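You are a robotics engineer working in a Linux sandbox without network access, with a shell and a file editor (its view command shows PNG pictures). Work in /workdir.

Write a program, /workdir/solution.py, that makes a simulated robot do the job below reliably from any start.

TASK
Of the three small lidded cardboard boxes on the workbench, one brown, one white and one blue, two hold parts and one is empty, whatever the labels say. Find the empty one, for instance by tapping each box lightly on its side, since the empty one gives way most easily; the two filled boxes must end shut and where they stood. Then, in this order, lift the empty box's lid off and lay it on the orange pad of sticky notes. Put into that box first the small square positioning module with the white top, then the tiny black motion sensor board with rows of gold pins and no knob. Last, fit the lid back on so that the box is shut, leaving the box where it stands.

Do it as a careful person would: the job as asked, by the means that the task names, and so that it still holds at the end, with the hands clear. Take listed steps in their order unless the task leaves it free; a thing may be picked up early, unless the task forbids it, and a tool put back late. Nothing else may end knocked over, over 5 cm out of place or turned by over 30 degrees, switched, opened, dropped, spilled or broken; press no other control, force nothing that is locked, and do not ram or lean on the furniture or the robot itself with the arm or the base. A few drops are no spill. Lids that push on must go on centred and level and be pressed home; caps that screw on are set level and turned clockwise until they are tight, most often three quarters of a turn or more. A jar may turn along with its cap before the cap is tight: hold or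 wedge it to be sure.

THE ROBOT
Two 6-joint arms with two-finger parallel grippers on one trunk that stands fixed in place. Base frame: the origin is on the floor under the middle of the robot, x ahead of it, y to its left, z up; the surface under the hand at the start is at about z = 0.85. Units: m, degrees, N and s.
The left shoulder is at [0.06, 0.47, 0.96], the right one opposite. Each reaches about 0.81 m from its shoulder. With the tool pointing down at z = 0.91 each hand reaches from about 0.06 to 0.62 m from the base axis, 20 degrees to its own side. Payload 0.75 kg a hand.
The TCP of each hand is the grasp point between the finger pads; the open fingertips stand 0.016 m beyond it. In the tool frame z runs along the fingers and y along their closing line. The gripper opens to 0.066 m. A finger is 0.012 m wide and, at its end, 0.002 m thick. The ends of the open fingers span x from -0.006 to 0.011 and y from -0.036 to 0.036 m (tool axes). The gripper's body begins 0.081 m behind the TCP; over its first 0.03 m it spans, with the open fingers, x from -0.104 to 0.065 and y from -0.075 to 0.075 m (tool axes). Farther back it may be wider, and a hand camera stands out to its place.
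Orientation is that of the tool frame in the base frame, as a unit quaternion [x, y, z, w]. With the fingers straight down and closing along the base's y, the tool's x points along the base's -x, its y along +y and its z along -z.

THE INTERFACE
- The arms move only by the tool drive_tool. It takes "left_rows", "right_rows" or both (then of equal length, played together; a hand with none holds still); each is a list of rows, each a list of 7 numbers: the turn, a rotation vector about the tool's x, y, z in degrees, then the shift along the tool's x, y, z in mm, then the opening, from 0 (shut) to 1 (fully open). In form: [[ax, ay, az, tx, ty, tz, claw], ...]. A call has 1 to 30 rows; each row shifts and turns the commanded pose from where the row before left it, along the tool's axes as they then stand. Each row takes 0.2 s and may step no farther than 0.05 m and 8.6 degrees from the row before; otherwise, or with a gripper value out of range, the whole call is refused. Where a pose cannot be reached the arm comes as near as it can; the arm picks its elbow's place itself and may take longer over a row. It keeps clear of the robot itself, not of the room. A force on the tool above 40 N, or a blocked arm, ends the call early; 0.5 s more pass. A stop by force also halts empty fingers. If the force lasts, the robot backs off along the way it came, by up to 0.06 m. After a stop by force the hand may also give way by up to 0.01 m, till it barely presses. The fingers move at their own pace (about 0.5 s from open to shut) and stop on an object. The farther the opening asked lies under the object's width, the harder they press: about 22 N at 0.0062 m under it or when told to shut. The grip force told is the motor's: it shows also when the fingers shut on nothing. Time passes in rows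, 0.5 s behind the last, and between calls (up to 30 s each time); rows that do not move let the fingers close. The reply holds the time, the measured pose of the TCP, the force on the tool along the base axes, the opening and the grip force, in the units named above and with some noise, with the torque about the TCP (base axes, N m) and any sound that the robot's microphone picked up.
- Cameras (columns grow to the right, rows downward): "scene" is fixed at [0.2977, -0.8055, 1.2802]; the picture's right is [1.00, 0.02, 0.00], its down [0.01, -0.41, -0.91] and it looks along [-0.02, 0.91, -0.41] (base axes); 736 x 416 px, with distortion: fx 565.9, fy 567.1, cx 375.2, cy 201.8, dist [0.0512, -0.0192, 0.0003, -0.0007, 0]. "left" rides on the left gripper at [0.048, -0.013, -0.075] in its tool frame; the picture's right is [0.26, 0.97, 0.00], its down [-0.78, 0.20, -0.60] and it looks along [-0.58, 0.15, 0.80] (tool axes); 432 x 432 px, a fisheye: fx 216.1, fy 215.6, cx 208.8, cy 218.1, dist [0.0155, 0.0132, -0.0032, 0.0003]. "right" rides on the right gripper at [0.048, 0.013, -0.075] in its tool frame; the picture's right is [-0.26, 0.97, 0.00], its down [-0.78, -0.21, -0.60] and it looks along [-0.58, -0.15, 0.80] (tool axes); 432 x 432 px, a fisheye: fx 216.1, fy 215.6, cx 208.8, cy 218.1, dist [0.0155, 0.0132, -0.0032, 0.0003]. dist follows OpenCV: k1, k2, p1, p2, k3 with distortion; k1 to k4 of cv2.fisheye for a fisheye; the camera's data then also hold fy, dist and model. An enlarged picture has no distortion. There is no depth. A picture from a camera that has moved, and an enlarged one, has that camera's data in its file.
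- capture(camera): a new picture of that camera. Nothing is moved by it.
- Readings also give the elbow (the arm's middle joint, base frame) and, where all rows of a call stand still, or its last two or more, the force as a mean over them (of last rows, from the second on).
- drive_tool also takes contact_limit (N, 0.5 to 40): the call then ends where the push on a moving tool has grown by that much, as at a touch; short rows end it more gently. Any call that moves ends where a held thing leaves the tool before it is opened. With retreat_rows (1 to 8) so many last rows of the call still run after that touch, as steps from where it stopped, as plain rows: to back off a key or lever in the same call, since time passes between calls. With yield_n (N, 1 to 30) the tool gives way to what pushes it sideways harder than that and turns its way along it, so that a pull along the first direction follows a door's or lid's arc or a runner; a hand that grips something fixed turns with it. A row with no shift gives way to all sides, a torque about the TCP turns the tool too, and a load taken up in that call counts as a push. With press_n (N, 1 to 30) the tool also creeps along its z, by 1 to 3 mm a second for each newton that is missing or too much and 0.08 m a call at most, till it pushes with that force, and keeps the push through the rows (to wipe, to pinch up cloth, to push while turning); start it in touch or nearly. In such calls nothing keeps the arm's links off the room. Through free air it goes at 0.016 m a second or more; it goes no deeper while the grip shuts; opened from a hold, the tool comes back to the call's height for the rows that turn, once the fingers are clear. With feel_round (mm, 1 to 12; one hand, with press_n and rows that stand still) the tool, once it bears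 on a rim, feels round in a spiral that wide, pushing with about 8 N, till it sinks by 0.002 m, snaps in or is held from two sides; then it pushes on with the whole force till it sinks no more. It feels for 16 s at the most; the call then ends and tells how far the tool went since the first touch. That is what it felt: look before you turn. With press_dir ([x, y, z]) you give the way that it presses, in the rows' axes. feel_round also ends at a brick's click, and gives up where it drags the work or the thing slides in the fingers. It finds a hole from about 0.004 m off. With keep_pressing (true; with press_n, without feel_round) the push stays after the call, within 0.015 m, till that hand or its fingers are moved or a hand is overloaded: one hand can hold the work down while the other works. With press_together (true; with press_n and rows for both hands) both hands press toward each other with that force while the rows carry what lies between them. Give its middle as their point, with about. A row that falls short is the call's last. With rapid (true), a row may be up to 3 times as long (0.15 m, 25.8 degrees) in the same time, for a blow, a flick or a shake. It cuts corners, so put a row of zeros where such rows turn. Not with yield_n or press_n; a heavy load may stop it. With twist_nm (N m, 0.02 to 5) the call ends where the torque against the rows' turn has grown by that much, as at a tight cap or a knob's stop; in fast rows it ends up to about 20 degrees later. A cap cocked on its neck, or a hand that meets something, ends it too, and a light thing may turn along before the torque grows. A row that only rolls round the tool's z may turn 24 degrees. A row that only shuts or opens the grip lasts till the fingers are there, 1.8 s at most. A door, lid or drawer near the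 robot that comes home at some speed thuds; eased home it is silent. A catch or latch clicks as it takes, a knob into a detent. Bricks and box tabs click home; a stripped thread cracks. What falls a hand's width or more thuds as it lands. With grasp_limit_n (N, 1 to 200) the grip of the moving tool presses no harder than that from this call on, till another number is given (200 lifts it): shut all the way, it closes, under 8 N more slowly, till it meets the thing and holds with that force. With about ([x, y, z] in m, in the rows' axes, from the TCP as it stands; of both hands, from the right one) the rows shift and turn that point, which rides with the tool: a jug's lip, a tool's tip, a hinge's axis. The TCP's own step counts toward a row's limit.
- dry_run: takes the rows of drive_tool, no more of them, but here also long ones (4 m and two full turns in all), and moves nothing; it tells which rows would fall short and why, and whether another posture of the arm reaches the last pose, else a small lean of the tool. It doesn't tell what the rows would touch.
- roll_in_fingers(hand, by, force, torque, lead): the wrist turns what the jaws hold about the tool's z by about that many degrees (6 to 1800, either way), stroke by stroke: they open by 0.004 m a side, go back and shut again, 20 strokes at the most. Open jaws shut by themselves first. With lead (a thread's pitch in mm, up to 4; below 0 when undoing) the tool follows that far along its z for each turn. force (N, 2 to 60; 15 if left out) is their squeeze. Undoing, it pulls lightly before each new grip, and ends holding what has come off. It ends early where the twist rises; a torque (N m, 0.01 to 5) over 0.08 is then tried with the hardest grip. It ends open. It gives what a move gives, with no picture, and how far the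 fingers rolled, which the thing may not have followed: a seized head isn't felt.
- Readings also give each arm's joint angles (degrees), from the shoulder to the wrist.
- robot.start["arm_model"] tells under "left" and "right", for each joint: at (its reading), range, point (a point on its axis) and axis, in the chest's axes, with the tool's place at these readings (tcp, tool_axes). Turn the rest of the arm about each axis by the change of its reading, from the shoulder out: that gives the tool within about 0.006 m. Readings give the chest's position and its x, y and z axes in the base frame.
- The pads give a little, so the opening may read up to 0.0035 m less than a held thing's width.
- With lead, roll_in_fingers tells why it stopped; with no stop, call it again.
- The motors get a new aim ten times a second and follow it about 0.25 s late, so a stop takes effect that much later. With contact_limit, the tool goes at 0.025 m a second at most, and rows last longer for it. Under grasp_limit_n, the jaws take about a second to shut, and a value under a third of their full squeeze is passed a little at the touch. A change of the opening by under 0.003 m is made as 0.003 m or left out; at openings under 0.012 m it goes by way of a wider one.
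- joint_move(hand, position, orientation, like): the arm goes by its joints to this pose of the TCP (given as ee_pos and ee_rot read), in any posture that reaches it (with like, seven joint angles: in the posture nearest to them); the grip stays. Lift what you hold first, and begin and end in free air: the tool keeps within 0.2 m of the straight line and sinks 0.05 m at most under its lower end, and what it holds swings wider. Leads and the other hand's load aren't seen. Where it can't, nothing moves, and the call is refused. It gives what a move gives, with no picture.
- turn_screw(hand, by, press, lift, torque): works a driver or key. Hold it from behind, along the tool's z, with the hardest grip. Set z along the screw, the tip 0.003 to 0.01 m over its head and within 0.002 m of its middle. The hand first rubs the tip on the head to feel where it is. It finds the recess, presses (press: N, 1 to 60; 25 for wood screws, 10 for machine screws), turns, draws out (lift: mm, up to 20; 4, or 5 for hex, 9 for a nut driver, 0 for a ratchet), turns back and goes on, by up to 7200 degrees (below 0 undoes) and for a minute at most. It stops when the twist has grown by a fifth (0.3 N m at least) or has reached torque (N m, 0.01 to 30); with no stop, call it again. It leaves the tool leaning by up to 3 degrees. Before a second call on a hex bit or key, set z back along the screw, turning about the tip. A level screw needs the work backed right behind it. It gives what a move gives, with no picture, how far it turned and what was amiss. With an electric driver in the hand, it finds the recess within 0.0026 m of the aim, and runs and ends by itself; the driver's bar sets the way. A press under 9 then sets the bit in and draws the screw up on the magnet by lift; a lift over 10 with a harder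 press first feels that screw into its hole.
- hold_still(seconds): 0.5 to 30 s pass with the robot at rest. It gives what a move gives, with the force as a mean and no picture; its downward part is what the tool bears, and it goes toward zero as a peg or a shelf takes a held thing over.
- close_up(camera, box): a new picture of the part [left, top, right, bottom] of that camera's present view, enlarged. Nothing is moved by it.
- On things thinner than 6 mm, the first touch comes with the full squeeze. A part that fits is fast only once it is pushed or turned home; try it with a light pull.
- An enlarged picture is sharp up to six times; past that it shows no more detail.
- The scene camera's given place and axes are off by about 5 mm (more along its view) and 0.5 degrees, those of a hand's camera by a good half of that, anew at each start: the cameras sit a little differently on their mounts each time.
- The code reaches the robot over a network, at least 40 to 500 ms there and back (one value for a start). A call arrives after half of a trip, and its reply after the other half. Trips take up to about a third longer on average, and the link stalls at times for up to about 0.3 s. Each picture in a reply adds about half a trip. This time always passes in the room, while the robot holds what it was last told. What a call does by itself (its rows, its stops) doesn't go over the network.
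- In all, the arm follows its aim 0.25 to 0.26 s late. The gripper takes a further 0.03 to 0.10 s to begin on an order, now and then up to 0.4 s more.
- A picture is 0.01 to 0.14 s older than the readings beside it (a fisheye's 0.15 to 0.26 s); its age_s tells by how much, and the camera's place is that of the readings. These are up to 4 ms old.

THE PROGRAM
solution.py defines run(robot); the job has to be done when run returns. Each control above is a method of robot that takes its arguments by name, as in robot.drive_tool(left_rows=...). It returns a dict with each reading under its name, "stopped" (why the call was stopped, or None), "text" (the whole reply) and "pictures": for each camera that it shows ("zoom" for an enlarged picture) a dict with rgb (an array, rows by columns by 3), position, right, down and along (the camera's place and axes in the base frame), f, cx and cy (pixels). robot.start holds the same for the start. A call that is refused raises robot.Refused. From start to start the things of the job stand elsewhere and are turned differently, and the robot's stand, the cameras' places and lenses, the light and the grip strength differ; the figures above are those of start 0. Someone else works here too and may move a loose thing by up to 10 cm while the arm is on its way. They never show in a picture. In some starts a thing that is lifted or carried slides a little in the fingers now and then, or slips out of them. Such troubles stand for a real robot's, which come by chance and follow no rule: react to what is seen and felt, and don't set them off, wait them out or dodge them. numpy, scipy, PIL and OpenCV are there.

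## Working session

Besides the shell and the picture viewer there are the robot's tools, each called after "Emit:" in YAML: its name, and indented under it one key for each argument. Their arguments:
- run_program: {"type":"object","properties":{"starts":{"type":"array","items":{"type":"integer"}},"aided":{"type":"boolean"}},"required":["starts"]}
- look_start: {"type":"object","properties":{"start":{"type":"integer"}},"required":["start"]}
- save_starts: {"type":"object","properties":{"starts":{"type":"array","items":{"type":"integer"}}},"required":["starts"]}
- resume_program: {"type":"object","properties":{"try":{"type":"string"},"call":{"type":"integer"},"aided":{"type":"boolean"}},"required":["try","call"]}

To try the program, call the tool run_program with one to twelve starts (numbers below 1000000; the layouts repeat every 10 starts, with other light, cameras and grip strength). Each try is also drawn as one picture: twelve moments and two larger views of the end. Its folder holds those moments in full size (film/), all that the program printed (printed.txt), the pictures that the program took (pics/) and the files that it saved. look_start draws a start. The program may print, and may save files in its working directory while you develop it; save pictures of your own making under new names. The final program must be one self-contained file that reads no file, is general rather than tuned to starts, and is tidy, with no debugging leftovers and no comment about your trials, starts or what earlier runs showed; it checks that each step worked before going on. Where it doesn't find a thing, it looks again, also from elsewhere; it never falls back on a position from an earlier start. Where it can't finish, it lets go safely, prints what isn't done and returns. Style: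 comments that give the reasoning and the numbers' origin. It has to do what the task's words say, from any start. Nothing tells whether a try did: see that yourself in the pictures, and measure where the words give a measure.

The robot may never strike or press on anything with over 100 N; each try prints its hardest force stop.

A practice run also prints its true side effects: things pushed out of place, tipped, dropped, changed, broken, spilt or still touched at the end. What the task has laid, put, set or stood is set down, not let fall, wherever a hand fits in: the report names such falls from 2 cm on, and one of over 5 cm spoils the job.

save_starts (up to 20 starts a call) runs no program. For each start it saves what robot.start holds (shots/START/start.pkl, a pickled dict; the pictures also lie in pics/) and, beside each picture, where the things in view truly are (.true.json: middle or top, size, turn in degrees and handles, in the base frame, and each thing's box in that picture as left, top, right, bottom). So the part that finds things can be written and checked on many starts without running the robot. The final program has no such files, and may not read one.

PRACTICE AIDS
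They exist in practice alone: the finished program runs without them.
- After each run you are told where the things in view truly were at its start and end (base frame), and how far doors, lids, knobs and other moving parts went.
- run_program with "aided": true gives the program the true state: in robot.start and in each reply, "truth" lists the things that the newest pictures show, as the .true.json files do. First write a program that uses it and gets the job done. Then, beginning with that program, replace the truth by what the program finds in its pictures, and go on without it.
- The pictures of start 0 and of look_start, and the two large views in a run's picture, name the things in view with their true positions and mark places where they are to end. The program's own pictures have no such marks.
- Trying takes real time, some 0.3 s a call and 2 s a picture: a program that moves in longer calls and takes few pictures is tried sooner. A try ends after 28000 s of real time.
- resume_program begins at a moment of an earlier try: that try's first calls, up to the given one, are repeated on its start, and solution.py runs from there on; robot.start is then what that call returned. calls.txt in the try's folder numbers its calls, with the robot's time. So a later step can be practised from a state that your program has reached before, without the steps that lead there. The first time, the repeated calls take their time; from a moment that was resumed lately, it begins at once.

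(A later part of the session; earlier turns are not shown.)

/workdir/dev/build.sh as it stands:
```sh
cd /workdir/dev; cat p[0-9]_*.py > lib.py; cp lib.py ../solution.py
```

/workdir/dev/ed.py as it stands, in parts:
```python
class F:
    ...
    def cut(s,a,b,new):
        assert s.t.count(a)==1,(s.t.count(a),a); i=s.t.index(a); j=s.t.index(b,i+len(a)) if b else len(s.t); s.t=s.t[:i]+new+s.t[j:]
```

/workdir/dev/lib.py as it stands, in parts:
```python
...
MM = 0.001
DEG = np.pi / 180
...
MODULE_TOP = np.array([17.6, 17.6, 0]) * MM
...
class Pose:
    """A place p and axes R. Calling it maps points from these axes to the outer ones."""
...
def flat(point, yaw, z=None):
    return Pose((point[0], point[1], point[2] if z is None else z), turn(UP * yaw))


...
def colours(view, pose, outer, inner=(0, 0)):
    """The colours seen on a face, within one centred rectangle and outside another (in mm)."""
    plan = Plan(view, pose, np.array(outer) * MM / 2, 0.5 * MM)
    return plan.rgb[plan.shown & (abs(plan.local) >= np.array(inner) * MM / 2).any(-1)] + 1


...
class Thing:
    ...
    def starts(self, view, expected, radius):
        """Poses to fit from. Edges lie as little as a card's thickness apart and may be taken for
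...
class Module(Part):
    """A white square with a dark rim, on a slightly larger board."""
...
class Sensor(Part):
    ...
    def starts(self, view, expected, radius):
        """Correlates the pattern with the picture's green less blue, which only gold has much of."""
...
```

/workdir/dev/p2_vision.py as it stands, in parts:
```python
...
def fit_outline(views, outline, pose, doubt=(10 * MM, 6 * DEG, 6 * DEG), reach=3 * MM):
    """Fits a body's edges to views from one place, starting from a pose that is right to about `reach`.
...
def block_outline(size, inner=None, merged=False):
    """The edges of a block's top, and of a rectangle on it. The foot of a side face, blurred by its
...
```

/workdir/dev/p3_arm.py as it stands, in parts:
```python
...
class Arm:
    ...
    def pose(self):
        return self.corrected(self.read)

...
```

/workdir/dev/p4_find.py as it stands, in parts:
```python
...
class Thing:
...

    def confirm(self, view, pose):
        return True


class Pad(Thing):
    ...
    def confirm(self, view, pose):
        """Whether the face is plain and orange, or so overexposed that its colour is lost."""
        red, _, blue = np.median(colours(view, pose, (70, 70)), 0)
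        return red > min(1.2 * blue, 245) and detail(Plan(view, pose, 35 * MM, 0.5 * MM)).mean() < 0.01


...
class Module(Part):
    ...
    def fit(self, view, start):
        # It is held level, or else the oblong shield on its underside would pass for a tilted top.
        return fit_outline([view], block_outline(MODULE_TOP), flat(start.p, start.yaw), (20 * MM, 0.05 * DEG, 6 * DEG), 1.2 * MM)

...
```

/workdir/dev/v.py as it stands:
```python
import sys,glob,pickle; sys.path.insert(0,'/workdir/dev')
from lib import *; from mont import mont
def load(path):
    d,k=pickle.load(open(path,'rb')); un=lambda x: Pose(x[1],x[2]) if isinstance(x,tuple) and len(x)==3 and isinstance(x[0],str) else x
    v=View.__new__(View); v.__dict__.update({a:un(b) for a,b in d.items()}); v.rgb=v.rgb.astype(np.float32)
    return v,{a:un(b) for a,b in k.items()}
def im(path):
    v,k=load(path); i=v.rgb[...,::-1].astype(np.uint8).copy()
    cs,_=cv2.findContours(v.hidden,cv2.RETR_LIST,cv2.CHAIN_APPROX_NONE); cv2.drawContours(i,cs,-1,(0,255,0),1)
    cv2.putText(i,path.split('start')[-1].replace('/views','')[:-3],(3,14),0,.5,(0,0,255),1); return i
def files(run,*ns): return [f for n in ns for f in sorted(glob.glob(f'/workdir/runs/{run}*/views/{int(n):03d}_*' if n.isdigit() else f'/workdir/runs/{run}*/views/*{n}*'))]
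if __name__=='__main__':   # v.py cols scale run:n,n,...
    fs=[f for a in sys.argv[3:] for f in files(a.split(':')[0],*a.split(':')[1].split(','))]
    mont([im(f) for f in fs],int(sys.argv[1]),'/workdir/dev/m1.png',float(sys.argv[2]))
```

```bash
cd /workdir/dev; sed -n 1,270p p5_job.py
```

```text
# ---------------------------------------------------------------- the job

TRIES = 12          # for each step
ROOM = 1.5 * MM     # the least that the fingers keep from other things
FAR = 100           # the cost, in degrees of lean, of a place out of reach, which takes a stop on the way


class Job:
    def __init__(self, robot):
        self.arms = [Arm(robot, side) for side in ("left", "right")]
        self.boxes = [Box(colour) for colour in ("white", "blue", "brown")]
        self.pad = Pad("pad of sticky notes", BENCH + PAD[2])
        self.parts = [Module("positioning module"), Sensor("motion sensor board")]
        self.loose = [box.lid for box in self.boxes] + [self.pad] + self.parts
        self.arm = self.arms[1]                 # the one at work; it is parked before the other moves
        self.held, self.grip = None, None       # what it holds, and that thing's pose in the hand
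        self.origin = None                      # where that thing was taken from

    # -- getting about

    def travel(self, target):
        """Goes over everything on the bench to the target. An empty hand goes higher and faster."""
        here = self.arm.pose
        height = CARRY + (0 if self.held else min(0.03, apart(here.p, target.p) / 3))
        way = [pose.level_with(height) for pose in (here, target) if pose.p[2] < height]
        self.arm.move(*way, target, step=20 * MM if self.held else 35 * MM)

    def park(self):
        self.travel(self.arm.corrected(self.arm.home))
        self.arm.go_home()

    def use(self, arm):
        if arm is not self.arm:
            self.park()
            self.arm = arm
            arm.go_home()

    # -- finding

    def stations(self, near):
        """Places to search from, the nearest first; then a second set that looks another way."""
        for x, ys, sideways in ((0.375, (0.08, 0.25, 0.42), False), (0.4, (0.02, 0.17, 0.34, 0.51), True)):
            poses = [(arm, hand([x, y * arm.sign, 1.04], arm.sign * np.pi / 2 if sideways else np.pi))
                     for arm in self.arms for y in ys]
            for arm, pose in sorted(poses, key=lambda entry: apart(entry[1].p, near)):
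                yield arm, arm.leaning(pose)

    def close_view(self, thing, points, margin):
        """An enlarged picture of where a thing is thought to be. A box hides a part behind it."""
        view = self.arm.close_view(points, margin)
        for box in (box for box in self.boxes if box.pose and thing in self.parts):
            crossing = box.pose.inverse()(onto_height(view.pose.p, points.mean(0), box.pose.p[2]))
            if (abs(crossing) > LID / 2)[:2].any():
                view.hide(box.pose(corners(BOX)))
        return view

    def others(self, thing):
        return [other for other in self.loose + self.boxes if other is not thing and other.pose and not other.lost]

    def recognise(self, thing, view, expected, radius):
        """A thing's pose in a close view, or None. A part that has fallen may lie any way up; a patch
        within 10 cm of where it fell that belongs to nothing else is then taken for it."""
        pose = thing.see(view, expected, radius)
        if thing in self.parts and thing.handled:
            thing.face_up = pose is not None
            if not pose and apart(expected.p, thing.pose.p) < 0.1:
                for other in self.others(thing):
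                    view.hide(other.pose(block(other.size)))
                pose = thing.patch(view, expected, radius)
        return pose

    def note(self, thing, pose):
        """Takes note of where a thing was seen, if it was. One that lies level keeps the arm's frame true."""
        if pose:
            thing.place(self.arm.set_level(pose, thing.rest) if thing.rest else pose)
        log("  note", thing.name, pose, self.arm.side, "level", turn_vector(self.arm.level)[:2] / DEG, "rise", self.arm.rise / MM)
        return pose is not None

    def scan(self, things):
        """Looks for the things from where the hand is, and yields those that it finds."""
        wide, close = self.arm.wide_view(), {}
        keep("wide", wide)
        for thing in things:
            for point in thing.guesses(wide):
                if tuple(point) not in close:
                    around = point + corners(0.85 * np.hypot(*thing.size[:2]))
                    close[tuple(point)] = self.close_view(thing, around, 15 * MM)
                    keep("scan " + thing.name, close[tuple(point)], point=point)
                view = close[tuple(point)]
                pose = self.recognise(thing, view, Pose(point), 15 * MM)
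                # The arm's frame may have been corrected since the picture was taken.
                if self.note(thing, pose and self.arm.pose @ self.arm.camera @ view.pose.inverse() @ pose):
                    yield thing
                    break

    def find(self, *things):
        """Searches for those of the things whose place is not known."""
        known = [thing.pose.p for thing in things if thing.lost and thing.pose]
        for arm, pose in self.stations(known[0] if known else np.array([0.35, 0.0])):
            lost = [thing for thing in things if thing.lost]
            if lost and arm.ready:
                self.use(arm)
                self.travel(pose)
                list(self.scan(lost))
        if any(thing.lost for thing in things):
            raise Trouble("not found: " + ", ".join(thing.name for thing in things if thing.lost))

    def sight(self, thing, slack):
        """Measures a thing from where the hand is. Returns the view if it is within the slack of where
        it was expected; if not, what was planned no longer holds."""
        expected = thing.pose
        view = self.close_view(thing, expected(block(thing.size)), slack)
        keep("look " + thing.name, view, expected=expected)
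        if not self.note(thing, self.recognise(thing, view, expected, slack)):
            thing.lost = True
            list(self.scan([thing]))
        elif apart(thing.pose.p, expected.p) < slack and abs((expected.inverse() @ thing.pose).yaw) < 20 * DEG:
            view.pose = self.arm.pose @ self.arm.camera
            return view
        return None

    def look(self, thing, slack):
        view = self.sight(thing, slack)
        if not view:
            raise Trouble(f"the {thing.name} is not where it was expected")
        return view

    def look_again(self, thing, pose, slack):
        """Moves on with the hand turned alike, and measures anew the thing that was just measured.
        If that lies level, the two sights give the hand's roll."""
        before = thing.pose, self.arm.pose
        self.arm.move(pose)
        self.look(thing, slack)
        log("  again", thing.name, before[0].inverse() @ thing.pose)
        if thing.rest:
            thing.place(self.arm.set_roll(thing.pose, *before))
            log("roll", self.arm.side, self.arm.roll / DEG)

    def prepare(self):
        """Calibrates each arm: its camera on its fingers, and its frame on a lid or the pad."""
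        for arm in (arm for arm in self.arms if not arm.ready):
            self.use(arm)
            calibrated = arm.calibrate_camera()
            log("calibrated", arm.side, calibrated, (arm.camera.p + PINCH - arm.mount.p) / MM)
            for pose in (pose for owner, pose in self.stations([0.35, 0.0]) if owner is arm and not arm.ready):
                self.travel(pose)
                calibrated = calibrated or arm.calibrate_camera()
                mark = calibrated and next(self.scan([thing for thing in self.loose if thing.rest]), None)
                if mark:
                    self.align(mark)

    def align(self, mark):
        """Looks at a level thing from either side of it, with the hand turned alike."""
        arm = self.arm
        middle = arm.leaning(hand(mark.pose.p + 0.07 * UP, arm.sign * np.pi / 2) @ Pose([-0.025, 0, 0]), 30 * MM)
        self.travel(middle @ Pose([0, -0.03, 0]))
        self.look(mark, 30 * MM)
        self.look_again(mark, middle @ Pose([0, 0.03, 0]), 20 * MM)
        arm.ready = True

    # -- planning

    def clearance(self, thing, points):
        """How far the points stay from the other things; below 0 within them. Height counts fivefold,
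        since the fingertips pass only 1.5 mm over what a lid lies on."""
        return min(np.c_[abs(local[:, :2]) - other.size[:2] / 2, 5 * local[:, 2]].max(1).min()
                   for other in self.others(thing) for local in [other.pose.inverse()(points)])

    def is_free(self, thing, place):
        """Whether there is room for the thing and the fingers at a place. The bench is known to be there
        between the things that were seen on it, and is taken to go on for 10 cm to either side."""
        seen = np.array([other.pose.p[:2] for other in self.loose + self.boxes if other.pose])
        return (all(seen.min(0) - [0, 0.1] <= place.p[:2]) and all(place.p[:2] <= seen.max(0) + [0.01, 0.1])
                and self.clearance(thing, footprint(place, thing.size)) > 8 * MM
                and self.clearance(thing, footprint(place, np.array([0.03, thing.width + 0.04, 0]))) > 8 * MM)

    def vantage(self, thing, target, arm, pose, spare=0.0):
        """Where the hand looks at a target from before it takes a pose there, or None if that or the pose
        is out of reach. What it holds may slip out, so it keeps behind the foremost thing on the bench."""
        front = min(other.pose.p[0] for other in self.loose + self.boxes if other.pose) - 10 * MM
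        return next((place for place in thing.lookouts(arm, pose, target)
                     if place.p[0] > front and arm.reaches(pose, spare=spare) and arm.reaches(place, spare=spare - 10 * MM)), None)

    def spot(self, thing, target, arm, grip, start, spare=0.0):
        """The best pose for a hand that comes from the start to put a thing on or into a target, after its cost."""
        options = [(cost + 0.05 * np.linalg.norm(start.to(pose)[3:]) / DEG, pose) for cost, pose in thing.spots(arm, grip, target)
                   if self.vantage(thing, target, arm, pose, spare)]
        return min(options, key=lambda option: option[0], default=(FAR, None))

    def plan(self, thing, targets):
        """The arm and the grasp, in the thing's axes, that take it to the targets with the least lean
        and with room for the fingers. A hand leans only about its closing line, so both fingers stay as deep."""
        options, slope = [], abs(thing.pose.R[2, 1])
        for arm in (arm for arm in self.arms if arm.ready):
            for heading in np.arange(0, 2 * np.pi, min(np.pi, thing.period)):
                for lean in np.arange(-25, 36, 2.5) * DEG:
                    grasp = hand(thing.pinch + UP * (4 * MM * abs(np.sin(lean)) + 0.6 * thing.gap * slope), heading, lean)
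                    pose = thing.pose @ grasp
                    if arm.reaches(pose.raised(LOOK), spare=10 * MM) and self.vantage(thing, thing, arm, pose, 10 * MM):
                        room = self.clearance(thing, pose(fingers(thing.width + 2 * thing.gap)))
                        cost = pose.tilt / DEG + 5 * max(0, 8 - room / MM) + FAR * (room < ROOM)
                        cost += sum(self.spot(thing, target, arm, grasp.inverse(), pose, 10 * MM)[0] for target in targets)
                        options.append((cost + 2 * (arm is not self.arm) + 20 * apart(pose.p, arm.shoulder), arm, grasp, room))
        if not options:
            raise Trouble(f"the {thing.name} is out of reach")
        cost, arm, grasp, room = min(options, key=lambda option: option[0])
        log("plan", thing.name, cost, arm.side, thing.pose @ grasp, room / MM)
        # Sloping sideways by over 16 degrees, it has the lower finger meet the bench.
        if (room < ROOM or slope > np.sin(16 * DEG)) and self.push_clear(thing):
            raise Trouble(f"the fingers had no room at the {thing.name}, so it was pushed clear")
        if room < -3 * MM:
            raise Trouble(f"there is no way to get at the {thing.name}")
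        return arm, grasp

    def pushes(self, thing):
        """The ways to push a thing to a free place: their cost, the arm, and its first and last pose."""
        body = thing.pose(block(thing.size))
        here = flat(thing.pose.p, thing.pose.yaw, max(BENCH, body[:, 2].min() - 2 * MM) + 3 * MM)
        tight = min(self.clearance(thing, footprint(here, thing.size)), 2 * MM) - 4 * MM
        for heading in here.yaw + np.arange(24) * 15 * DEG:
            way, across = turn(UP * heading).T[:2]
            for length in np.arange(10, 131, 10) * MM:
                place = Pose(here.p + way * length, here.R)
                free = self.is_free(thing, place)
                if free or self.clearance(thing, footprint(place, thing.size)) < tight:
                    break
            behind = ((body - here.p) @ way).min() - 3 * MM
            for arm, aside, spin in product(self.arms, np.array([0, -0.3, 0.3]) * thing.width, (-np.pi / 2, np.pi / 2)):
                if free and arm.ready:
                    poses = [arm.leaning(hand(here.p + way * (behind + along) + across * aside, heading + spin), 10 * MM)
                             for along in np.linspace(-8 * MM, length, 6)]
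                    room = min(self.clearance(thing, pose(fingers(0))) for pose in poses)
                    if arm.reaches(*poses) and room > -1.5 * MM:      # the fingers' slanting sides may graze a rim
                        cost = length / MM + 3 * abs(aside) / MM + poses[0].tilt / DEG + 10 * max(0, 5 - room / MM)
                        yield cost + 15 * abs(np.sin(2 * (heading - here.yaw))), arm, poses[0], poses[-1]

    # -- handling

    def take(self, thing, *targets):
        """Picks a thing up so that it can be brought to any of the targets."""
        self.find(thing, *targets)
        arm, grasp = self.plan(thing, targets)
        self.use(arm)
        self.travel(self.vantage(thing, thing, arm, thing.pose @ grasp))
        arm.grip(thing.width + 2 * thing.gap)
        self.look(thing, 20 * MM)
        self.look_again(thing, (thing.pose @ grasp).raised(LOOK), 8 * MM)
        arm.settle((thing.pose @ grasp).raised(HOVER), 2 * MM)
        thing.rest, thing.handled = None, True
        if thing.face_up:
            arm.settle(thing.pose @ grasp)
        else:       # its height was not seen and it may lie flat, so the fingers feel for the bench
            arm.move((thing.pose @ grasp).level_with(BENCH - 5 * MM), step=4 * MM, touching=True)
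            thing.pose = thing.pose.raised(arm.pose.p[2] - BENCH)
            arm.settle(arm.pose.raised(0.7 * MM))
        arm.grip(0, thing.squeeze)
        log("gripped", thing.name, arm.width / MM, arm.pose.inverse() @ thing.pose)
        if abs(arm.width - thing.width) > thing.play:
            arm.grip(thing.width + 2 * thing.gap)
            raise Trouble(f"the fingers did not get hold of the {thing.name}")
        self.held, self.grip, self.origin = thing, arm.pose.inverse() @ thing.pose, thing.pose
        self.grip.p[1] = 0      # the fingers centre it
        arm.move(arm.pose.raised(10 * MM), step=4 * MM, touching=True)
        arm.move(arm.pose.level_with(max(CARRY, arm.pose.p[2])))
        self.regard()

    def push_clear(self, thing):
        """Pushes a thing away from what it lies against or leans on, with the tips of the shut fingers.
        Returns whether there was a way to."""
```

```bash
cd /workdir/dev; sed -n 271,510p p5_job.py; cat t23.py t24.py e_drop.py ed.py
```

```text
        _, arm, first, last = min(self.pushes(thing), key=lambda push: push[0], default=(None,) * 4)
        if arm is None:
            return False
        log("push", thing.name, arm.side, first, last)
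        self.use(arm)
        before = thing.pose
        self.travel(first.level_with(CARRY + 15 * MM))
        self.sight(thing, 20 * MM)
        arm.grip(0, thing.squeeze)
        first, last = (Pose(pose.p + (thing.pose.p - before.p) * [1, 1, 0], pose.R) for pose in (first, last))
        arm.settle(first.raised(20 * MM), 2 * MM)
        arm.settle(first, 1.5 * MM)
        thing.pose, thing.rest, thing.lost = Pose(thing.pose.p + last.p - first.p, thing.pose.R), None, True
        arm.move(last, step=5 * MM, touching=True)
        arm.move(Pose(last.p + 5 * MM * unit(first.p - last.p), last.R), touching=True)
        return True

    def regard(self):
        """Measures how the held thing sits in the fingers, where it may slide."""
        thing, arm = self.held, self.arm
        expected, arm.load = arm.pose @ self.grip, None
        view = arm.close_view(expected(block(thing.size)), 8 * MM)
        keep("held " + thing.name, view, expected=expected)
        pose = thing.face_up and thing.see(view, expected, 8 * MM, leniency=0.15)      # nothing else can be there
        log("regard", thing.name, pose and expected.inverse() @ pose.spun_toward(expected, thing.period))
        if pose:
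            pose = Pose(pose.p, expected.R) if thing in self.parts else pose.spun_toward(expected)
            self.grip = arm.pose.inverse() @ pose
        elif thing not in self.parts:       # the fingers hide much of a part, but little of a lid
            raise Trouble(f"the {thing.name} does not sit right in the fingers")
        arm.load = self.grip(block(thing.size))

    def aim(self, target):
        """The hand's pose that puts the held thing on or into the target."""
        pose = self.spot(self.held, target, self.arm, self.grip, self.arm.pose)[1]
        if pose is None:
            self.put_aside(target.pose.p)
            raise Trouble(f"the {target.name} is too far to get to in one go")
        return pose

    def bring(self, target):
        """Carries the held thing up to the target, and measures both there. Returns the view of the target."""
        for _ in range(3):
            self.travel(self.vantage(self.held, target, self.arm, self.aim(target)))
            self.regard()
            view = self.sight(target, 20 * MM)
            if view:
                return view
            if target.lost:
                break
        raise Trouble(f"the {target.name} is not where it was expected")

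    def release(self, gap):
        """Opens the fingers by the gap and draws them up."""
        thing, arm = self.held, self.arm
        thing.pose, self.held, arm.load = arm.pose @ self.grip, None, None
        arm.grip(arm.width + gap)
        arm.move(arm.pose.raised(LOOK), step=8 * MM, touching=True)
        arm.grip(FULL_OPENING)

    def set_down(self, pose):
        self.travel(pose.raised(8 * MM))
        self.arm.settle(pose.raised(8 * MM), 2 * MM)
        self.arm.move(pose.raised(-MM), step=3 * MM, touching=True)
        self.release(10 * MM)

    def put_aside(self, near):
        """Sets the held thing down on the free piece of bench that is nearest to a point."""
        thing, arm = self.held, self.arm
        shifts = [(x, y, 0) for x in np.arange(-0.2, 0.2, 0.01) for y in np.arange(-0.4, 0.4, 0.01)]
        for shift in sorted(shifts, key=np.linalg.norm):
            place = flat(near + shift, (arm.pose @ self.grip).yaw, BENCH + thing.size[2])
            if self.is_free(thing, place) and arm.reaches((place @ self.grip.inverse()).raised(LOOK), spare=10 * MM):
                return self.set_down(place @ self.grip.inverse())
        raise Trouble(f"there is no room to set the {thing.name} down")

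    def recover(self):
        """After a trouble: puts back what is still held, gives up for lost what has slipped out, and parks."""
        thing, arm = self.held, self.arm
        if thing:
            arm.grip(0, thing.squeeze)
            if arm.width > 4 * MM:
                self.set_down(self.origin @ self.grip.inverse())
            else:
                thing.pose, thing.lost, self.held, arm.load = arm.pose @ self.grip, True, None, None
        if arm.pose.p[2] < CARRY:
            arm.move(arm.pose.level_with(CARRY), step=8 * MM, touching=True)
        arm.grip(FULL_OPENING)
        self.park()

    def check_lid(self, lid, target):
        """Looks whether the lid that was just let go lies level on the target. One that rides on a
        box's rim has a corner 6.5 mm too high, and is 5 degrees off unless it rides on all of it."""
        self.look(lid, 12 * MM)
        seat = target.pose.raised(target.lid_rise)
        off = abs(lid.pose(corners(LID))[:, 2] - seat.p[2]).max()
        log("check", lid.name, seat.spun_toward(lid.pose, target.period).inverse() @ lid.pose, off / MM)
        if lid.pose.tilt > 2.8 * DEG or off > 4.5 * MM or apart(lid.pose.p, seat.p) > 12 * MM:
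            raise Trouble(f"the {lid.name} does not sit right on the {target.name}")
        lid.rest = SHUT_TOP if target is lid.box else target.rest + target.lid_rise
        self.note(lid, lid.pose)

    def fit_lid(self, box):
        """The lid has half a millimetre of play, less than the arm's aim. So it goes on like a shoe
        box's: tipped, one corner hooked over the box's corner, drawn against it and lowered level."""
        arm = self.arm
        # From 4 cm short of its place, the lid still leaves half of the box in view.
        self.look_again(box, (self.aim(box) @ Pose([-0.04, 0, 0])).level_with(arm.pose.p[2]), 10 * MM)
        self.regard()
        rim = box.pose.spun_toward(self.aim(box) @ self.grip)
        corner = np.r_[np.sign(rim.inverse()(arm.shoulder)[:2]), 0]     # the nearest: tipping then saves reach
        axis = unit(np.cross(UP, corner * BOX[[1, 0, 2]]))              # the diagonal across that corner

        # A failed try may have shifted the box, though by under 3 cm; this one then slides it back.
        if not box.stood or apart(box.stood.p, rim.p) > 30 * MM:
            box.stood = rim
        box.pose = box.stood.spun_toward(rim)

        def at(beyond, depth, tilt, rim=rim):
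            """The lid's low corner so many mm beyond the box's on both sides and under its rim."""
            pivot = Pose(corner * (BOX / 2 + beyond * MM) - UP * depth * MM, turn(axis * tilt * DEG))
            return rim @ pivot @ Pose(UP * LID[2] - corner * BOX / 2) @ self.grip.inverse()

        # Under 1 mm deep the corner does not hook; from 6 mm the lid rests on the rim and drags the box
        # along. It truly goes about a millimetre deeper than reckoned; further tries vary the depth.
        depth = (2.2, 1.2, 3.2)[box.fittings % 3]
        box.fittings += 1
        arm.move(at(6, -15, 13), step=15 * MM)
        arm.settle(at(6, -5, 13), 2 * MM)
        arm.settle(at(6, depth, 13))
        arm.settle(at(1, depth, 13))
        # From here on it is drawn without a step back, and too far, so that it stays in touch while it
        # is lowered. The light box slides along, and is taken back.
        arm.move(at(-3, depth, 13), touching=True)
        arm.move(*[at(-3 - 7 * k, depth + 2 * k ** 3, 13 * (1 - k)) for k in np.arange(1, 7) / 6], touching=True)
        arm.move(at(1, 5.5, 0, box.pose), step=4 * MM, touching=True)
        arm.move(at(1, 9, 0, box.pose), step=4 * MM, touching=True)     # 2.5 mm past home, to press it on
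        self.release(14 * MM)
        self.check_lid(box.lid, box)

    # -- the steps

    def survey(self):
        for arm in self.arms:
            arm.go_home()
        self.prepare()
        self.find(*self.loose)

    def open_if_empty(self, box):
        """Lifts the lid and looks into the box. An empty box's lid goes on the pad, any other back on."""
        self.take(box.lid, *{None: (box, self.pad), True: (self.pad,), False: (box,)}[box.empty])
        if not box.empty:
            # Shadows on bare card make up to 5 % of detail, a few parts 25 % or more.
            box.empty = bool(box.contents(self.bring(box))[0][0] < 0.14)
            print(f"The {box.name} is {'empty' if box.empty else 'filled'}.")
        if box.empty:
            self.bring(self.pad)
            self.set_down(self.aim(self.pad))
            self.check_lid(box.lid, self.pad)
        else:
            self.fit_lid(box)

    def has_come_in(self, box):
        """Looks whether there is more in the box than before."""
        self.find(box)
        poses = [(arm, box.lookout(arm, hand(box.pose.p, box.pose.yaw + spin)))
                 for arm in self.arms if arm.ready for spin in (0, np.pi)]
        arm, pose = min(poses, key=lambda entry: entry[1].tilt + 0.3 * abs(entry[0].angles(entry[1])[2]) + 0.2 * (entry[0] is not self.arm))
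        self.use(arm)
        self.travel(pose)
        filling, end = box.contents(self.look(box, 20 * MM))
        # Each part adds 10 % or more of detail; the sensor, if it fell upside down, as much of darkness.
        if all(filling < box.filling + [0.06, 0.09]):
            return False
        box.filling, box.taken_end = filling, end
        return True

    def put_in(self, part, box):
        if part.lost and self.has_come_in(box):
            return
        self.take(part, box)
        self.bring(box)
        pose = self.aim(box)
        log("in box", box.pose.inverse() @ pose @ self.grip, box.pose.inverse() @ pose)
        self.travel(pose.level_with(CARRY))
        self.arm.settle(pose.level_with(box.pose.p[2] + 12 * MM), 1.5 * MM)
        # It may come to rest on the other part, if that lies amiss, but not on the rim.
        if abs(self.arm.move(pose, step=10 * MM, touching=True)[2]) > 8 * MM:
            raise Trouble(f"the {part.name} does not go into the {box.name}")
        self.release(RELEASE)
        part.lost = True
        if not self.has_come_in(box):
            raise Trouble(f"the {part.name} is not in the {box.name}")

    def shut(self, box):
        self.take(box.lid, box)
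        self.bring(box)
        self.fit_lid(box)

    def attempt(self, step, *things):
        """Does a step. Each one begins by finding what it needs, so after a trouble it can begin anew."""
        for count in range(TRIES):
            try:
                log("STEP", step.__name__, *[thing.name for thing in things], self.arm.reply["clock"])
                if count:
                    self.recover()
                return step(*things)
            except Trouble as trouble:
                print(f"Trouble: {trouble}.")
                log("TROUBLE", trouble)
        raise Trouble(f"no success in {TRIES} tries")


def run(robot):
    job = Job(robot)
    to_do = ["find the empty box and lay its lid on the pad", "put the positioning module in",
             "put the motion sensor board in", "fit the lid back on"]
    try:
        job.attempt(job.survey)
        for box in job.boxes:
            job.attempt(job.open_if_empty, box)
            if box.empty:
                break
        else:
            raise Trouble("none of the boxes looks empty")
        to_do.pop(0)
        for part in job.parts:
            job.attempt(job.put_in, part, box)
            to_do.pop(0)
        job.attempt(job.shut, box)
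        print(f"Done: both parts are in the {box.name}, and it is shut.")
    except (Trouble, robot.Refused) as trouble:
        print(f"Giving up ({trouble}). Not done: {'; '.join(to_do)}.")
    try:
        job.recover()
    except (Trouble, robot.Refused) as trouble:
        print(f"The {job.arm.side} hand could not be cleared: {trouble}.")
# patch() against see() on all part looks; flipped module must not be seen
from v import *
import lib, multiprocessing as mp
def job(f):
    v,k=load(f); e=k.get('expected') or Pose(k['point']); t=Module('m') if 'module' in f else Sensor('s')
    p=t.see(v,e,.015); q=t.patch(v,p or e,.015); return f,p,q
fs=[f for r in sys.argv[1:] for f in sorted(glob.glob(f'/workdir/runs/{r}*/views/*look_[pm]o*'))]
D=[]
for f,p,q in mp.Pool(2).map(job,fs):
    if p and q: d=p.inverse()@q; D.append([*(d.p[:2]/MM),d.yaw/DEG,'module' in f])
    else: print(f.split('start')[1].replace('views/','')[:14],'see',p and lib._fmt(p),'patch',q and lib._fmt(q))
D=np.array(D)
for m in (0,1): print(m,(D[:,3]==m).sum(),np.percentile(abs(D[D[:,3]==m,:3]),[50,90,100],axis=0).T.round(1).tolist())
from v import *
import lib, multiprocessing as mp
def job(f):
    v,k=load(f); e=k.get('expected') or Pose(k['point']); t=Module('m'); out=[]
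    for st in t.starts(v,e,.015):
        p,q=t.fit(v,st)
        if q>.6 and t.confirm(v,p): out.append((q,p.tilt/DEG,p.p[2]/MM))
    return f,sorted(out)[::-1][:1]
fs=[f for r in sys.argv[1:] for f in sorted(glob.glob(f'/workdir/runs/{r}*/views/*positioning*'))]
good=[];bad=[]
for f,o in mp.Pool(2).map(job,fs):
    n=f.split('start')[1].replace('views/','')[:11]; s,i=int(n.split('/')[0]),int(n.split('/')[1][:3])
    if not o: continue
    if (s==10 and i>40) or (s==19 and i>47): bad.append(o[0][0])
    else:
        good.append(o[0])
        if o[0][0]<.9: print('up',n,np.round(o[0],2).tolist())
print(len(good),np.percentile(good,[0,5,50,95,100],axis=0).T.round(2).tolist(),np.sort(bad).round(2).tolist())

RNG = np.random.default_rng(int(os.getcwd().split('start')[-1]) + 1000 * int(os.getcwd().split('/')[-1][:3]))
S = dict(count=None, budget=0)
_take, _send = Job.take, Arm.send
def take(self, thing, *targets):
    _take(self, thing, *targets)
    S['count'] = int(RNG.integers(0, 26)) if S['budget'] else None
def send(self, aims, **options):
    job = S['job']
    if S['count'] is None or not job.held or options:
        return _send(self, aims, **options)
    if len(aims) <= S['count'] or len(aims) > 27:
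        S['count'] = max(0, S['count'] - len(aims))
        return _send(self, aims, **options)
    n, S['count'] = S['count'], None
    S['budget'] -= 1
    rows = []
    for k, aim in enumerate((aims + aims[-1:] * 3)[:n + 3]):
        step = self.aim.inverse() @ aim
        rows.append(np.r_[turn_vector(step.R) / DEG, step.p / MM, 0 if k < n else min(1, (self.width + 6 * MM) / FULL_OPENING)].tolist())
        self.aim = aim
    self.take(self.robot.drive_tool(**{self.side + "_rows": rows}))
    if self.reply["stopped"]: self.aim = self.read
    log("DROP", job.held.name, self.pose)
    keep("dropped", self.close_view(flat(self.pose.p, 0, BENCH)(corners(np.array([.12, .12, 0]))), 0))
    self.move(self.pose.raised(8 * MM))
    raise Trouble("test drop")
Job.take, Arm.send = take, send

def run(robot):
    job = S['job'] = Job(robot)
    job.attempt(job.survey)
    box = job.boxes[0]
    for step, things in ((job.open_if_empty, (box,)), (job.put_in, (job.parts[0], box)), (job.put_in, (job.parts[1], box)), (job.shut, (box,))):
        S['budget'], missing = 2, 0
        for count in range(10):
            try:
                log("STEP", step.__name__, *[thing.name for thing in things], job.arm.reply["clock"])
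                if count: job.recover()
                step(*things)
                break
            except Trouble as trouble:
                log("TROUBLE", trouble)
                missing += 'not found' in str(trouble) or 'no way' in str(trouble) or 'reach' in str(trouble)
                if missing: 
                    print("FAILED", step.__name__, things[0].name, trouble); job.recover(); break
        else:
            print("FAILED after 10", step.__name__, things[0].name); job.recover()
    job.recover()
class F:
    def __init__(s,n): s.n='/workdir/dev/'+n; s.t=open(s.n).read()
    def __enter__(s): return s
    def __exit__(s,*e):
        if e[0] is None: open(s.n,'w').write(s.t)
    def rep(s,a,b):
        assert s.t.count(a)==1,(s.t.count(a),a); s.t=s.t.replace(a,b)
    def cut(s,a,b,new):
        assert s.t.count(a)==1,(s.t.count(a),a); i=s.t.index(a); j=s.t.index(b,i+len(a)) if b else len(s.t); s.t=s.t[:i]+new+s.t[j:]
```

```bash
cd /workdir/dev; python3 - <<'E'
from ed import F
with F('p4_find.py') as f:
    f.cut("        # It is held level, or else the oblong shield", "    def confirm(self, view, pose):\n        top, rim", """        pose, quality = fit_outline([view], block_outline(MODULE_TOP), start, (20 * MM, 3 * DEG, 3 * DEG), 1.2 * MM)
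        return flat(pose.p, pose.yaw), quality

""")
E
sh build.sh; cat v.py; ls /workdir/runs | tail -30; ls /workdir/runs/032_start10/views | tr '\n' ' '; echo; ls /workdir/runs/032_start19/views | tr '\n' ' '
```

```text
import sys,glob,pickle; sys.path.insert(0,'/workdir/dev')
from lib import *; from mont import mont
def load(path):
    d,k=pickle.load(open(path,'rb')); un=lambda x: Pose(x[1],x[2]) if isinstance(x,tuple) and len(x)==3 and isinstance(x[0],str) else x
    v=View.__new__(View); v.__dict__.update({a:un(b) for a,b in d.items()}); v.rgb=v.rgb.astype(np.float32)
    return v,{a:un(b) for a,b in k.items()}
def im(path):
    v,k=load(path); i=v.rgb[...,::-1].astype(np.uint8).copy()
    cs,_=cv2.findContours(v.hidden,cv2.RETR_LIST,cv2.CHAIN_APPROX_NONE); cv2.drawContours(i,cs,-1,(0,255,0),1)
    cv2.putText(i,path.split('start')[-1].replace('/views','')[:-3],(3,14),0,.5,(0,0,255),1); return i
def files(run,*ns): return [f for n in ns for f in sorted(glob.glob(f'/workdir/runs/{run}*/views/{int(n):03d}_*' if n.isdigit() else f'/workdir/runs/{run}*/views/*{n}*'))]
if __name__=='__main__':   # v.py cols scale run:n,n,...
    fs=[f for a in sys.argv[3:] for f in files(a.split(':')[0],*a.split(':')[1].split(','))]
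    mont([im(f) for f in fs],int(sys.argv[1]),'/workdir/dev/m1.png',float(sys.argv[2]))
025_start7
025_start9
026_start2
026_start4
026_start7
026_start9
027_start2
027_start4
027_start7
028_start2
029_start2
030_start2
030_start4
030_start7
031_start3
031_start5
031_start6
031_start8
032_start10
032_start11
032_start12
032_start13
032_start14
032_start15
032_start17
032_start18
032_start19
032_start26
033_start11
033_start12
001_wide.pk 002_scan_white_lid.pk 003_scan_white_lid.pk 004_scan_white_lid.pk 005_look_white_lid.pk 006_look_white_lid.pk 007_wide.pk 008_scan_white_lid.pk 009_look_white_lid.pk 010_look_white_lid.pk 011_wide.pk 012_scan_blue_lid.pk 013_scan_blue_lid.pk 014_scan_pad_of_sticky_notes.pk 015_scan_pad_of_sticky_notes.pk 016_scan_pad_of_sticky_notes.pk 017_scan_pad_of_sticky_notes.pk 018_scan_positioning_module.pk 019_scan_motion_sensor_board.pk 020_scan_motion_sensor_board.pk 021_scan_motion_sensor_board.pk 022_scan_motion_sensor_board.pk 023_wide.pk 024_scan_pad_of_sticky_notes.pk 025_scan_motion_sensor_board.pk 026_scan_motion_sensor_board.pk 027_scan_motion_sensor_board.pk 028_look_white_lid.pk 029_look_white_lid.pk 030_held_white_lid.pk 031_held_white_lid.pk 032_look_white_box.pk 033_held_white_lid.pk 034_look_pad_of_sticky_notes.pk 035_look_white_lid.pk 036_look_positioning_module.pk 037_look_positioning_module.pk 038_held_positioning_module.pk 039_look_white_box.pk 040_wide.pk 041_scan_positioning_module.pk 042_look_positioning_module.pk 043_look_positioning_module.pk 044_look_positioning_module.pk 045_look_positioning_module.pk 046_look_positioning_module.pk 047_look_positioning_module.pk 048_look_positioning_module.pk 049_look_positioning_module.pk 050_look_positioning_module.pk 051_look_positioning_module.pk 052_look_positioning_module.pk 053_look_positioning_module.pk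 054_look_positioning_module.pk 055_look_positioning_module.pk 056_look_positioning_module.pk 057_look_positioning_module.pk 058_look_positioning_module.pk 059_look_positioning_module.pk 060_look_positioning_module.pk 061_look_positioning_module.pk 062_look_positioning_module.pk 063_look_positioning_module.pk 
001_wide.pk 002_scan_white_lid.pk 003_look_brown_lid.pk 004_look_brown_lid.pk 005_wide.pk 006_scan_white_lid.pk 007_look_white_lid.pk 008_look_white_lid.pk 009_wide.pk 010_scan_blue_lid.pk 011_scan_positioning_module.pk 012_scan_motion_sensor_board.pk 013_scan_motion_sensor_board.pk 014_scan_motion_sensor_board.pk 015_scan_motion_sensor_board.pk 016_wide.pk 017_scan_blue_lid.pk 018_scan_blue_lid.pk 019_scan_blue_lid.pk 020_scan_pad_of_sticky_notes.pk 021_scan_pad_of_sticky_notes.pk 022_scan_pad_of_sticky_notes.pk 023_scan_pad_of_sticky_notes.pk 024_scan_motion_sensor_board.pk 025_wide.pk 026_wide.pk 027_scan_pad_of_sticky_notes.pk 028_wide.pk 029_wide.pk 030_scan_pad_of_sticky_notes.pk 031_look_white_lid.pk 032_look_white_lid.pk 033_held_white_lid.pk 034_held_white_lid.pk 035_look_white_box.pk 036_held_white_lid.pk 037_look_pad_of_sticky_notes.pk 038_look_white_lid.pk 039_look_positioning_module.pk 040_look_positioning_module.pk 041_wide.pk 042_scan_positioning_module.pk 043_look_positioning_module.pk 044_look_positioning_module.pk 045_held_positioning_module.pk 046_look_white_box.pk 047_wide.pk 048_scan_positioning_module.pk 049_look_positioning_module.pk 050_look_positioning_module.pk 051_look_positioning_module.pk 052_look_positioning_module.pk 053_held_positioning_module.pk 054_held_positioning_module.pk 055_look_white_box.pk 056_look_white_box.pk 057_look_motion_sensor_board.pk 058_look_motion_sensor_board.pk 059_held_motion_sensor_board.pk 060_held_motion_sensor_board.pk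 061_look_white_box.pk 062_look_white_box.pk 063_look_white_lid.pk 064_look_white_lid.pk 065_held_white_lid.pk 066_wide.pk 067_scan_white_lid.pk 068_look_white_lid.pk 069_wide.pk 070_scan_white_lid.pk 071_look_white_lid.pk 072_look_white_lid.pk 073_held_white_lid.pk 074_held_white_lid.pk 075_look_white_box.pk 076_look_white_box.pk 077_held_white_lid.pk 078_look_white_lid.pk 
```

```bash
cd /workdir/dev; python3 v.py 4 0.6 032_start10:36,37,41,42,43,50 032_start19:39,43,48,49,50,52; python3 t24.py 032
```

```text
53 [[0.96, 0.97, 0.99, 1.0, 1.0], [0.0, 0.0, 0.0, 0.0, 0.0], [852.72, 853.24, 857.22, 903.62, 905.17]] [0.76, 0.76, 0.76, 0.76, 0.78, 0.79, 0.79, 0.79, 0.79, 0.79, 0.8, 0.8, 0.8, 0.81, 0.81, 0.82, 0.82, 0.83, 0.83, 0.84, 0.85, 0.86, 0.88, 0.88, 0.9, 0.9, 0.9, 0.91, 0.94, 0.99]
```

View /workdir/dev/m1.png

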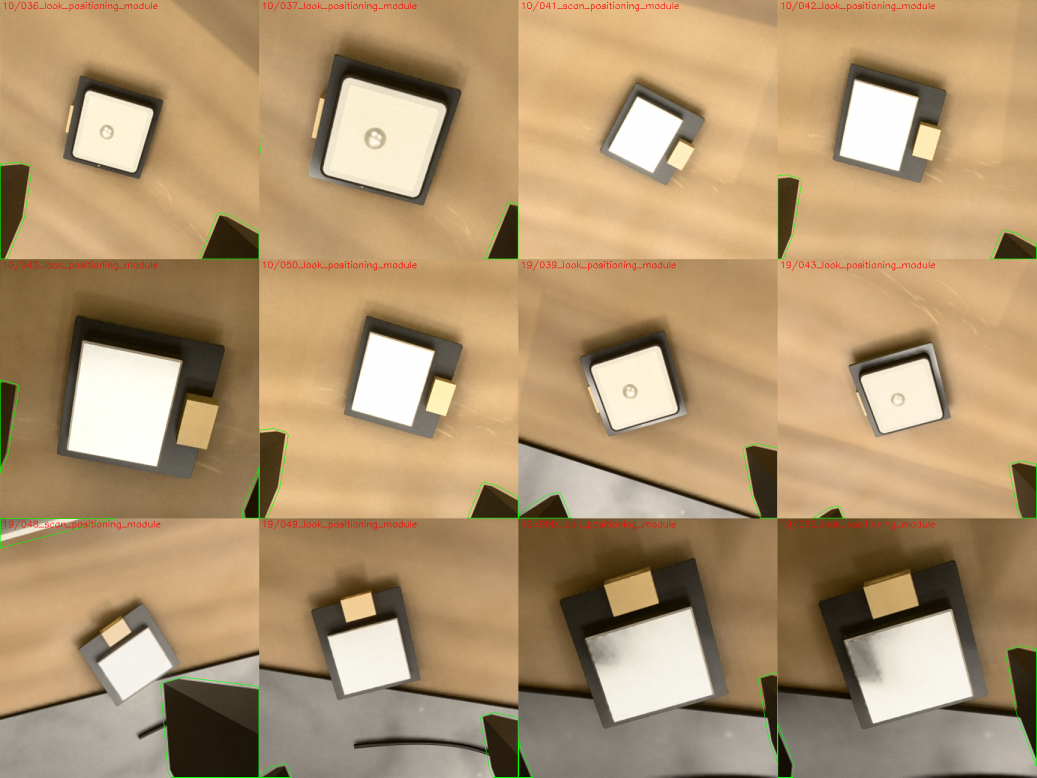

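```bash
cd /workdir/dev; cat > t25.py <<'E'
from v import *
import lib, multiprocessing as mp
def job(f):
    v,k=load(f); e=k.get('expected') or Pose(k['point']); t=Module('m'); out=[]
    for st in t.starts(v,e,.015):
        p,q=fit_outline([v], block_outline(MODULE_TOP), st, (20 * MM, 3 * DEG, 3 * DEG), 1.2 * MM)
        fl=flat(p.p,p.yaw)
        if q>.66 and t.confirm(v,fl):
            mid=colours(v,fl,(8,8)).mean(1); top=colours(v,fl,(15,15),(9,9)).mean(1)
            out.append((q,p.tilt/DEG,p.p[2]/MM,np.percentile(mid,5)/np.median(top) if len(mid)>20 else -1, np.median(top)))
    return f,sorted(out)[::-1]
fs=[f for r in sys.argv[1:] for f in sorted(glob.glob(f'/workdir/runs/{r}*/views/*positioning*'))]
good=[];bad=[]
for f,o in mp.Pool(2).map(job,fs):
    n=f.split('runs/')[1].replace('views/','').replace('start','')[:20]; s,i=int(n.split('/')[0][4:]),int(n.split('/')[1][:3])
    if not o: continue
    if n[:3]=='032' and ((s==10 and i>40) or (s==19 and i>47)): bad+=o; print('flip',n,np.round(o[0],2).tolist())
    else:
        good.append(o[0])
        if o[0][0]<.9 or o[0][3]>.9 or o[0][1]>8: print('up',n,np.round(o[0],2).tolist())
for g in good,bad: print(len(g),np.percentile(g,[0,5,50,95,100],axis=0).T.round(2).tolist())
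E
python3 t25.py 02 03
```

```text
up 025_1/039_scan_posit [1.0, 2.22, 846.48, 0.93, 250.75]
up 025_1/061_look_posit [1.0, 3.79, 853.14, 0.92, 252.3]
up 025_3/018_scan_posit [0.99, 7.61, 855.59, 0.94, 250.69]
up 025_3/049_look_posit [1.0, 3.91, 855.99, 0.92, 243.7]
up 031_3/028_scan_posit [0.99, 7.43, 855.5, 0.91, 238.01]
up 031_3/074_look_posit [1.0, 4.22, 855.77, 0.92, 233.24]
up 031_3/080_scan_posit [0.99, 7.79, 860.58, 0.92, 222.64]
up 031_3/084_look_posit [1.0, 3.81, 859.35, 0.92, 236.39]
up 031_3/090_scan_posit [0.99, 10.05, 859.9, 0.92, 236.82]
up 031_3/091_look_posit [1.0, 4.16, 859.06, 0.92, 225.72]
up 031_3/092_look_posit [0.99, 3.8, 858.95, 0.92, 217.83]
up 031_5/104_scan_posit [0.87, 2.97, 851.29, 0.84, 223.54]
up 031_5/116_scan_posit [0.87, 2.56, 851.44, 0.85, 232.2]
up 031_5/127_scan_posit [0.74, 12.96, 857.68, 0.84, 218.76]
up 031_5/134_look_posit [0.89, 9.34, 857.61, 0.82, 213.04]
up 031_5/144_scan_posit [0.76, 12.31, 856.87, 0.85, 234.37]
up 031_5/150_scan_posit [0.86, 7.32, 864.8, 0.87, 227.31]
up 031_5/155_scan_posit [0.87, 2.84, 851.53, 0.86, 232.73]
up 031_5/166_scan_posit [0.76, 12.16, 857.01, 0.84, 202.99]
up 031_5/172_scan_posit [0.86, 7.11, 864.85, 0.87, 228.73]
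up 031_5/177_scan_posit [0.87, 2.74, 852.04, 0.85, 233.47]
up 031_5/188_scan_posit [0.75, 12.33, 856.68, 0.85, 227.57]
up 031_5/194_scan_posit [0.86, 6.91, 863.28, 0.86, 215.74]
up 031_5/198_scan_posit [0.76, 11.75, 856.18, 0.84, 213.68]
up 031_5/204_scan_posit [0.82, 1.67, 852.66, 0.86, 218.39]
flip 032_10/041_scan_posi [0.94, 19.38, 839.09, 1.0, 255.34]
flip 032_10/042_look_posi [0.76, 24.76, 845.48, 1.0, 255.31]
flip 032_10/043_look_posi [0.9, 8.47, 847.26, 1.0, 251.68]
flip 032_10/044_look_posi [0.81, 22.74, 846.66, 1.0, 255.29]
flip 032_10/045_look_posi [0.79, 1.93, 835.38, 1.0, 255.35]
flip 032_10/046_look_posi [0.8, 0.51, 830.96, 0.99, 252.48]
flip 032_10/047_look_posi [0.82, 1.29, 837.1, 0.97, 249.25]
flip 032_10/048_look_posi [0.76, 23.3, 846.68, 0.99, 251.8]
flip 032_10/049_look_posi [0.76, 10.22, 837.39, 0.98, 251.63]
flip 032_10/050_look_posi [0.8, 22.74, 847.49, 1.0, 255.23]
flip 032_10/051_look_posi [0.9, 8.86, 847.24, 1.0, 255.18]
flip 032_10/052_look_posi [0.78, 22.73, 846.0, 1.0, 254.62]
flip 032_10/053_look_posi [0.79, 12.93, 848.94, 0.99, 250.04]
flip 032_10/054_look_posi [0.79, 22.92, 846.21, 1.0, 253.26]
flip 032_10/055_look_posi [0.83, 1.56, 835.82, 0.99, 253.12]
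flip 032_10/056_look_posi [0.79, 23.06, 847.45, 1.0, 255.29]
flip 032_10/057_look_posi [0.8, 1.94, 846.47, 1.0, 255.15]
flip 032_10/058_look_posi [0.81, 22.35, 846.97, 0.99, 242.78]
flip 032_10/059_look_posi [0.9, 8.8, 846.96, 1.0, 252.17]
flip 032_10/060_look_posi [0.79, 22.29, 845.82, 1.0, 255.05]
flip 032_10/061_look_posi [0.84, 1.79, 836.56, 0.99, 253.87]
flip 032_10/062_look_posi [0.76, 23.09, 846.95, 1.0, 254.15]
flip 032_10/063_look_posi [0.83, 0.91, 837.23, 0.99, 253.02]
up 032_11/015_scan_posi [1.0, 2.9, 856.01, 0.92, 237.28]
up 032_17/048_scan_posi [1.0, 3.32, 854.73, 0.95, 255.0]
up 032_17/066_look_posi [0.99, 4.65, 854.75, 0.91, 246.85]
flip 032_19/048_scan_posi [0.99, 10.73, 843.11, 1.0, 241.59]
flip 032_19/049_look_posi [0.88, 15.51, 849.42, 0.99, 240.01]
flip 032_19/050_look_posi [0.82, 12.8, 851.63, 0.94, 235.37]
flip 032_19/051_look_posi [0.91, 14.39, 849.97, 0.99, 247.85]
flip 032_19/052_look_posi [0.88, 12.18, 851.73, 0.94, 237.39]
flip 032_19/053_held_posi [0.85, 8.73, 891.44, 0.36, 225.74]
flip 032_19/054_held_posi [0.86, 9.49, 897.99, 0.97, 240.87]
up 032_26/016_scan_posi [1.0, 2.33, 854.56, 0.92, 246.34]
up 032_26/033_look_posi [0.99, 6.1, 853.57, 0.93, 255.47]
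150 [[0.74, 0.86, 0.99, 1.0, 1.0], [1.61, 2.1, 3.86, 7.79, 12.96], [846.48, 852.55, 857.28, 903.71, 905.66], [0.7, 0.74, 0.83, 0.92, 0.95], [125.45, 165.06, 224.82, 247.48, 255.47]]
181 [[0.66, 0.69, 0.76, 0.88, 0.99], [0.05, 0.24, 1.99, 22.92, 24.76], [829.38, 829.83, 837.37, 891.44, 898.02], [0.36, 0.9, 0.99, 1.0, 1.0], [225.72, 236.8, 252.22, 255.35, 255.37]]
```

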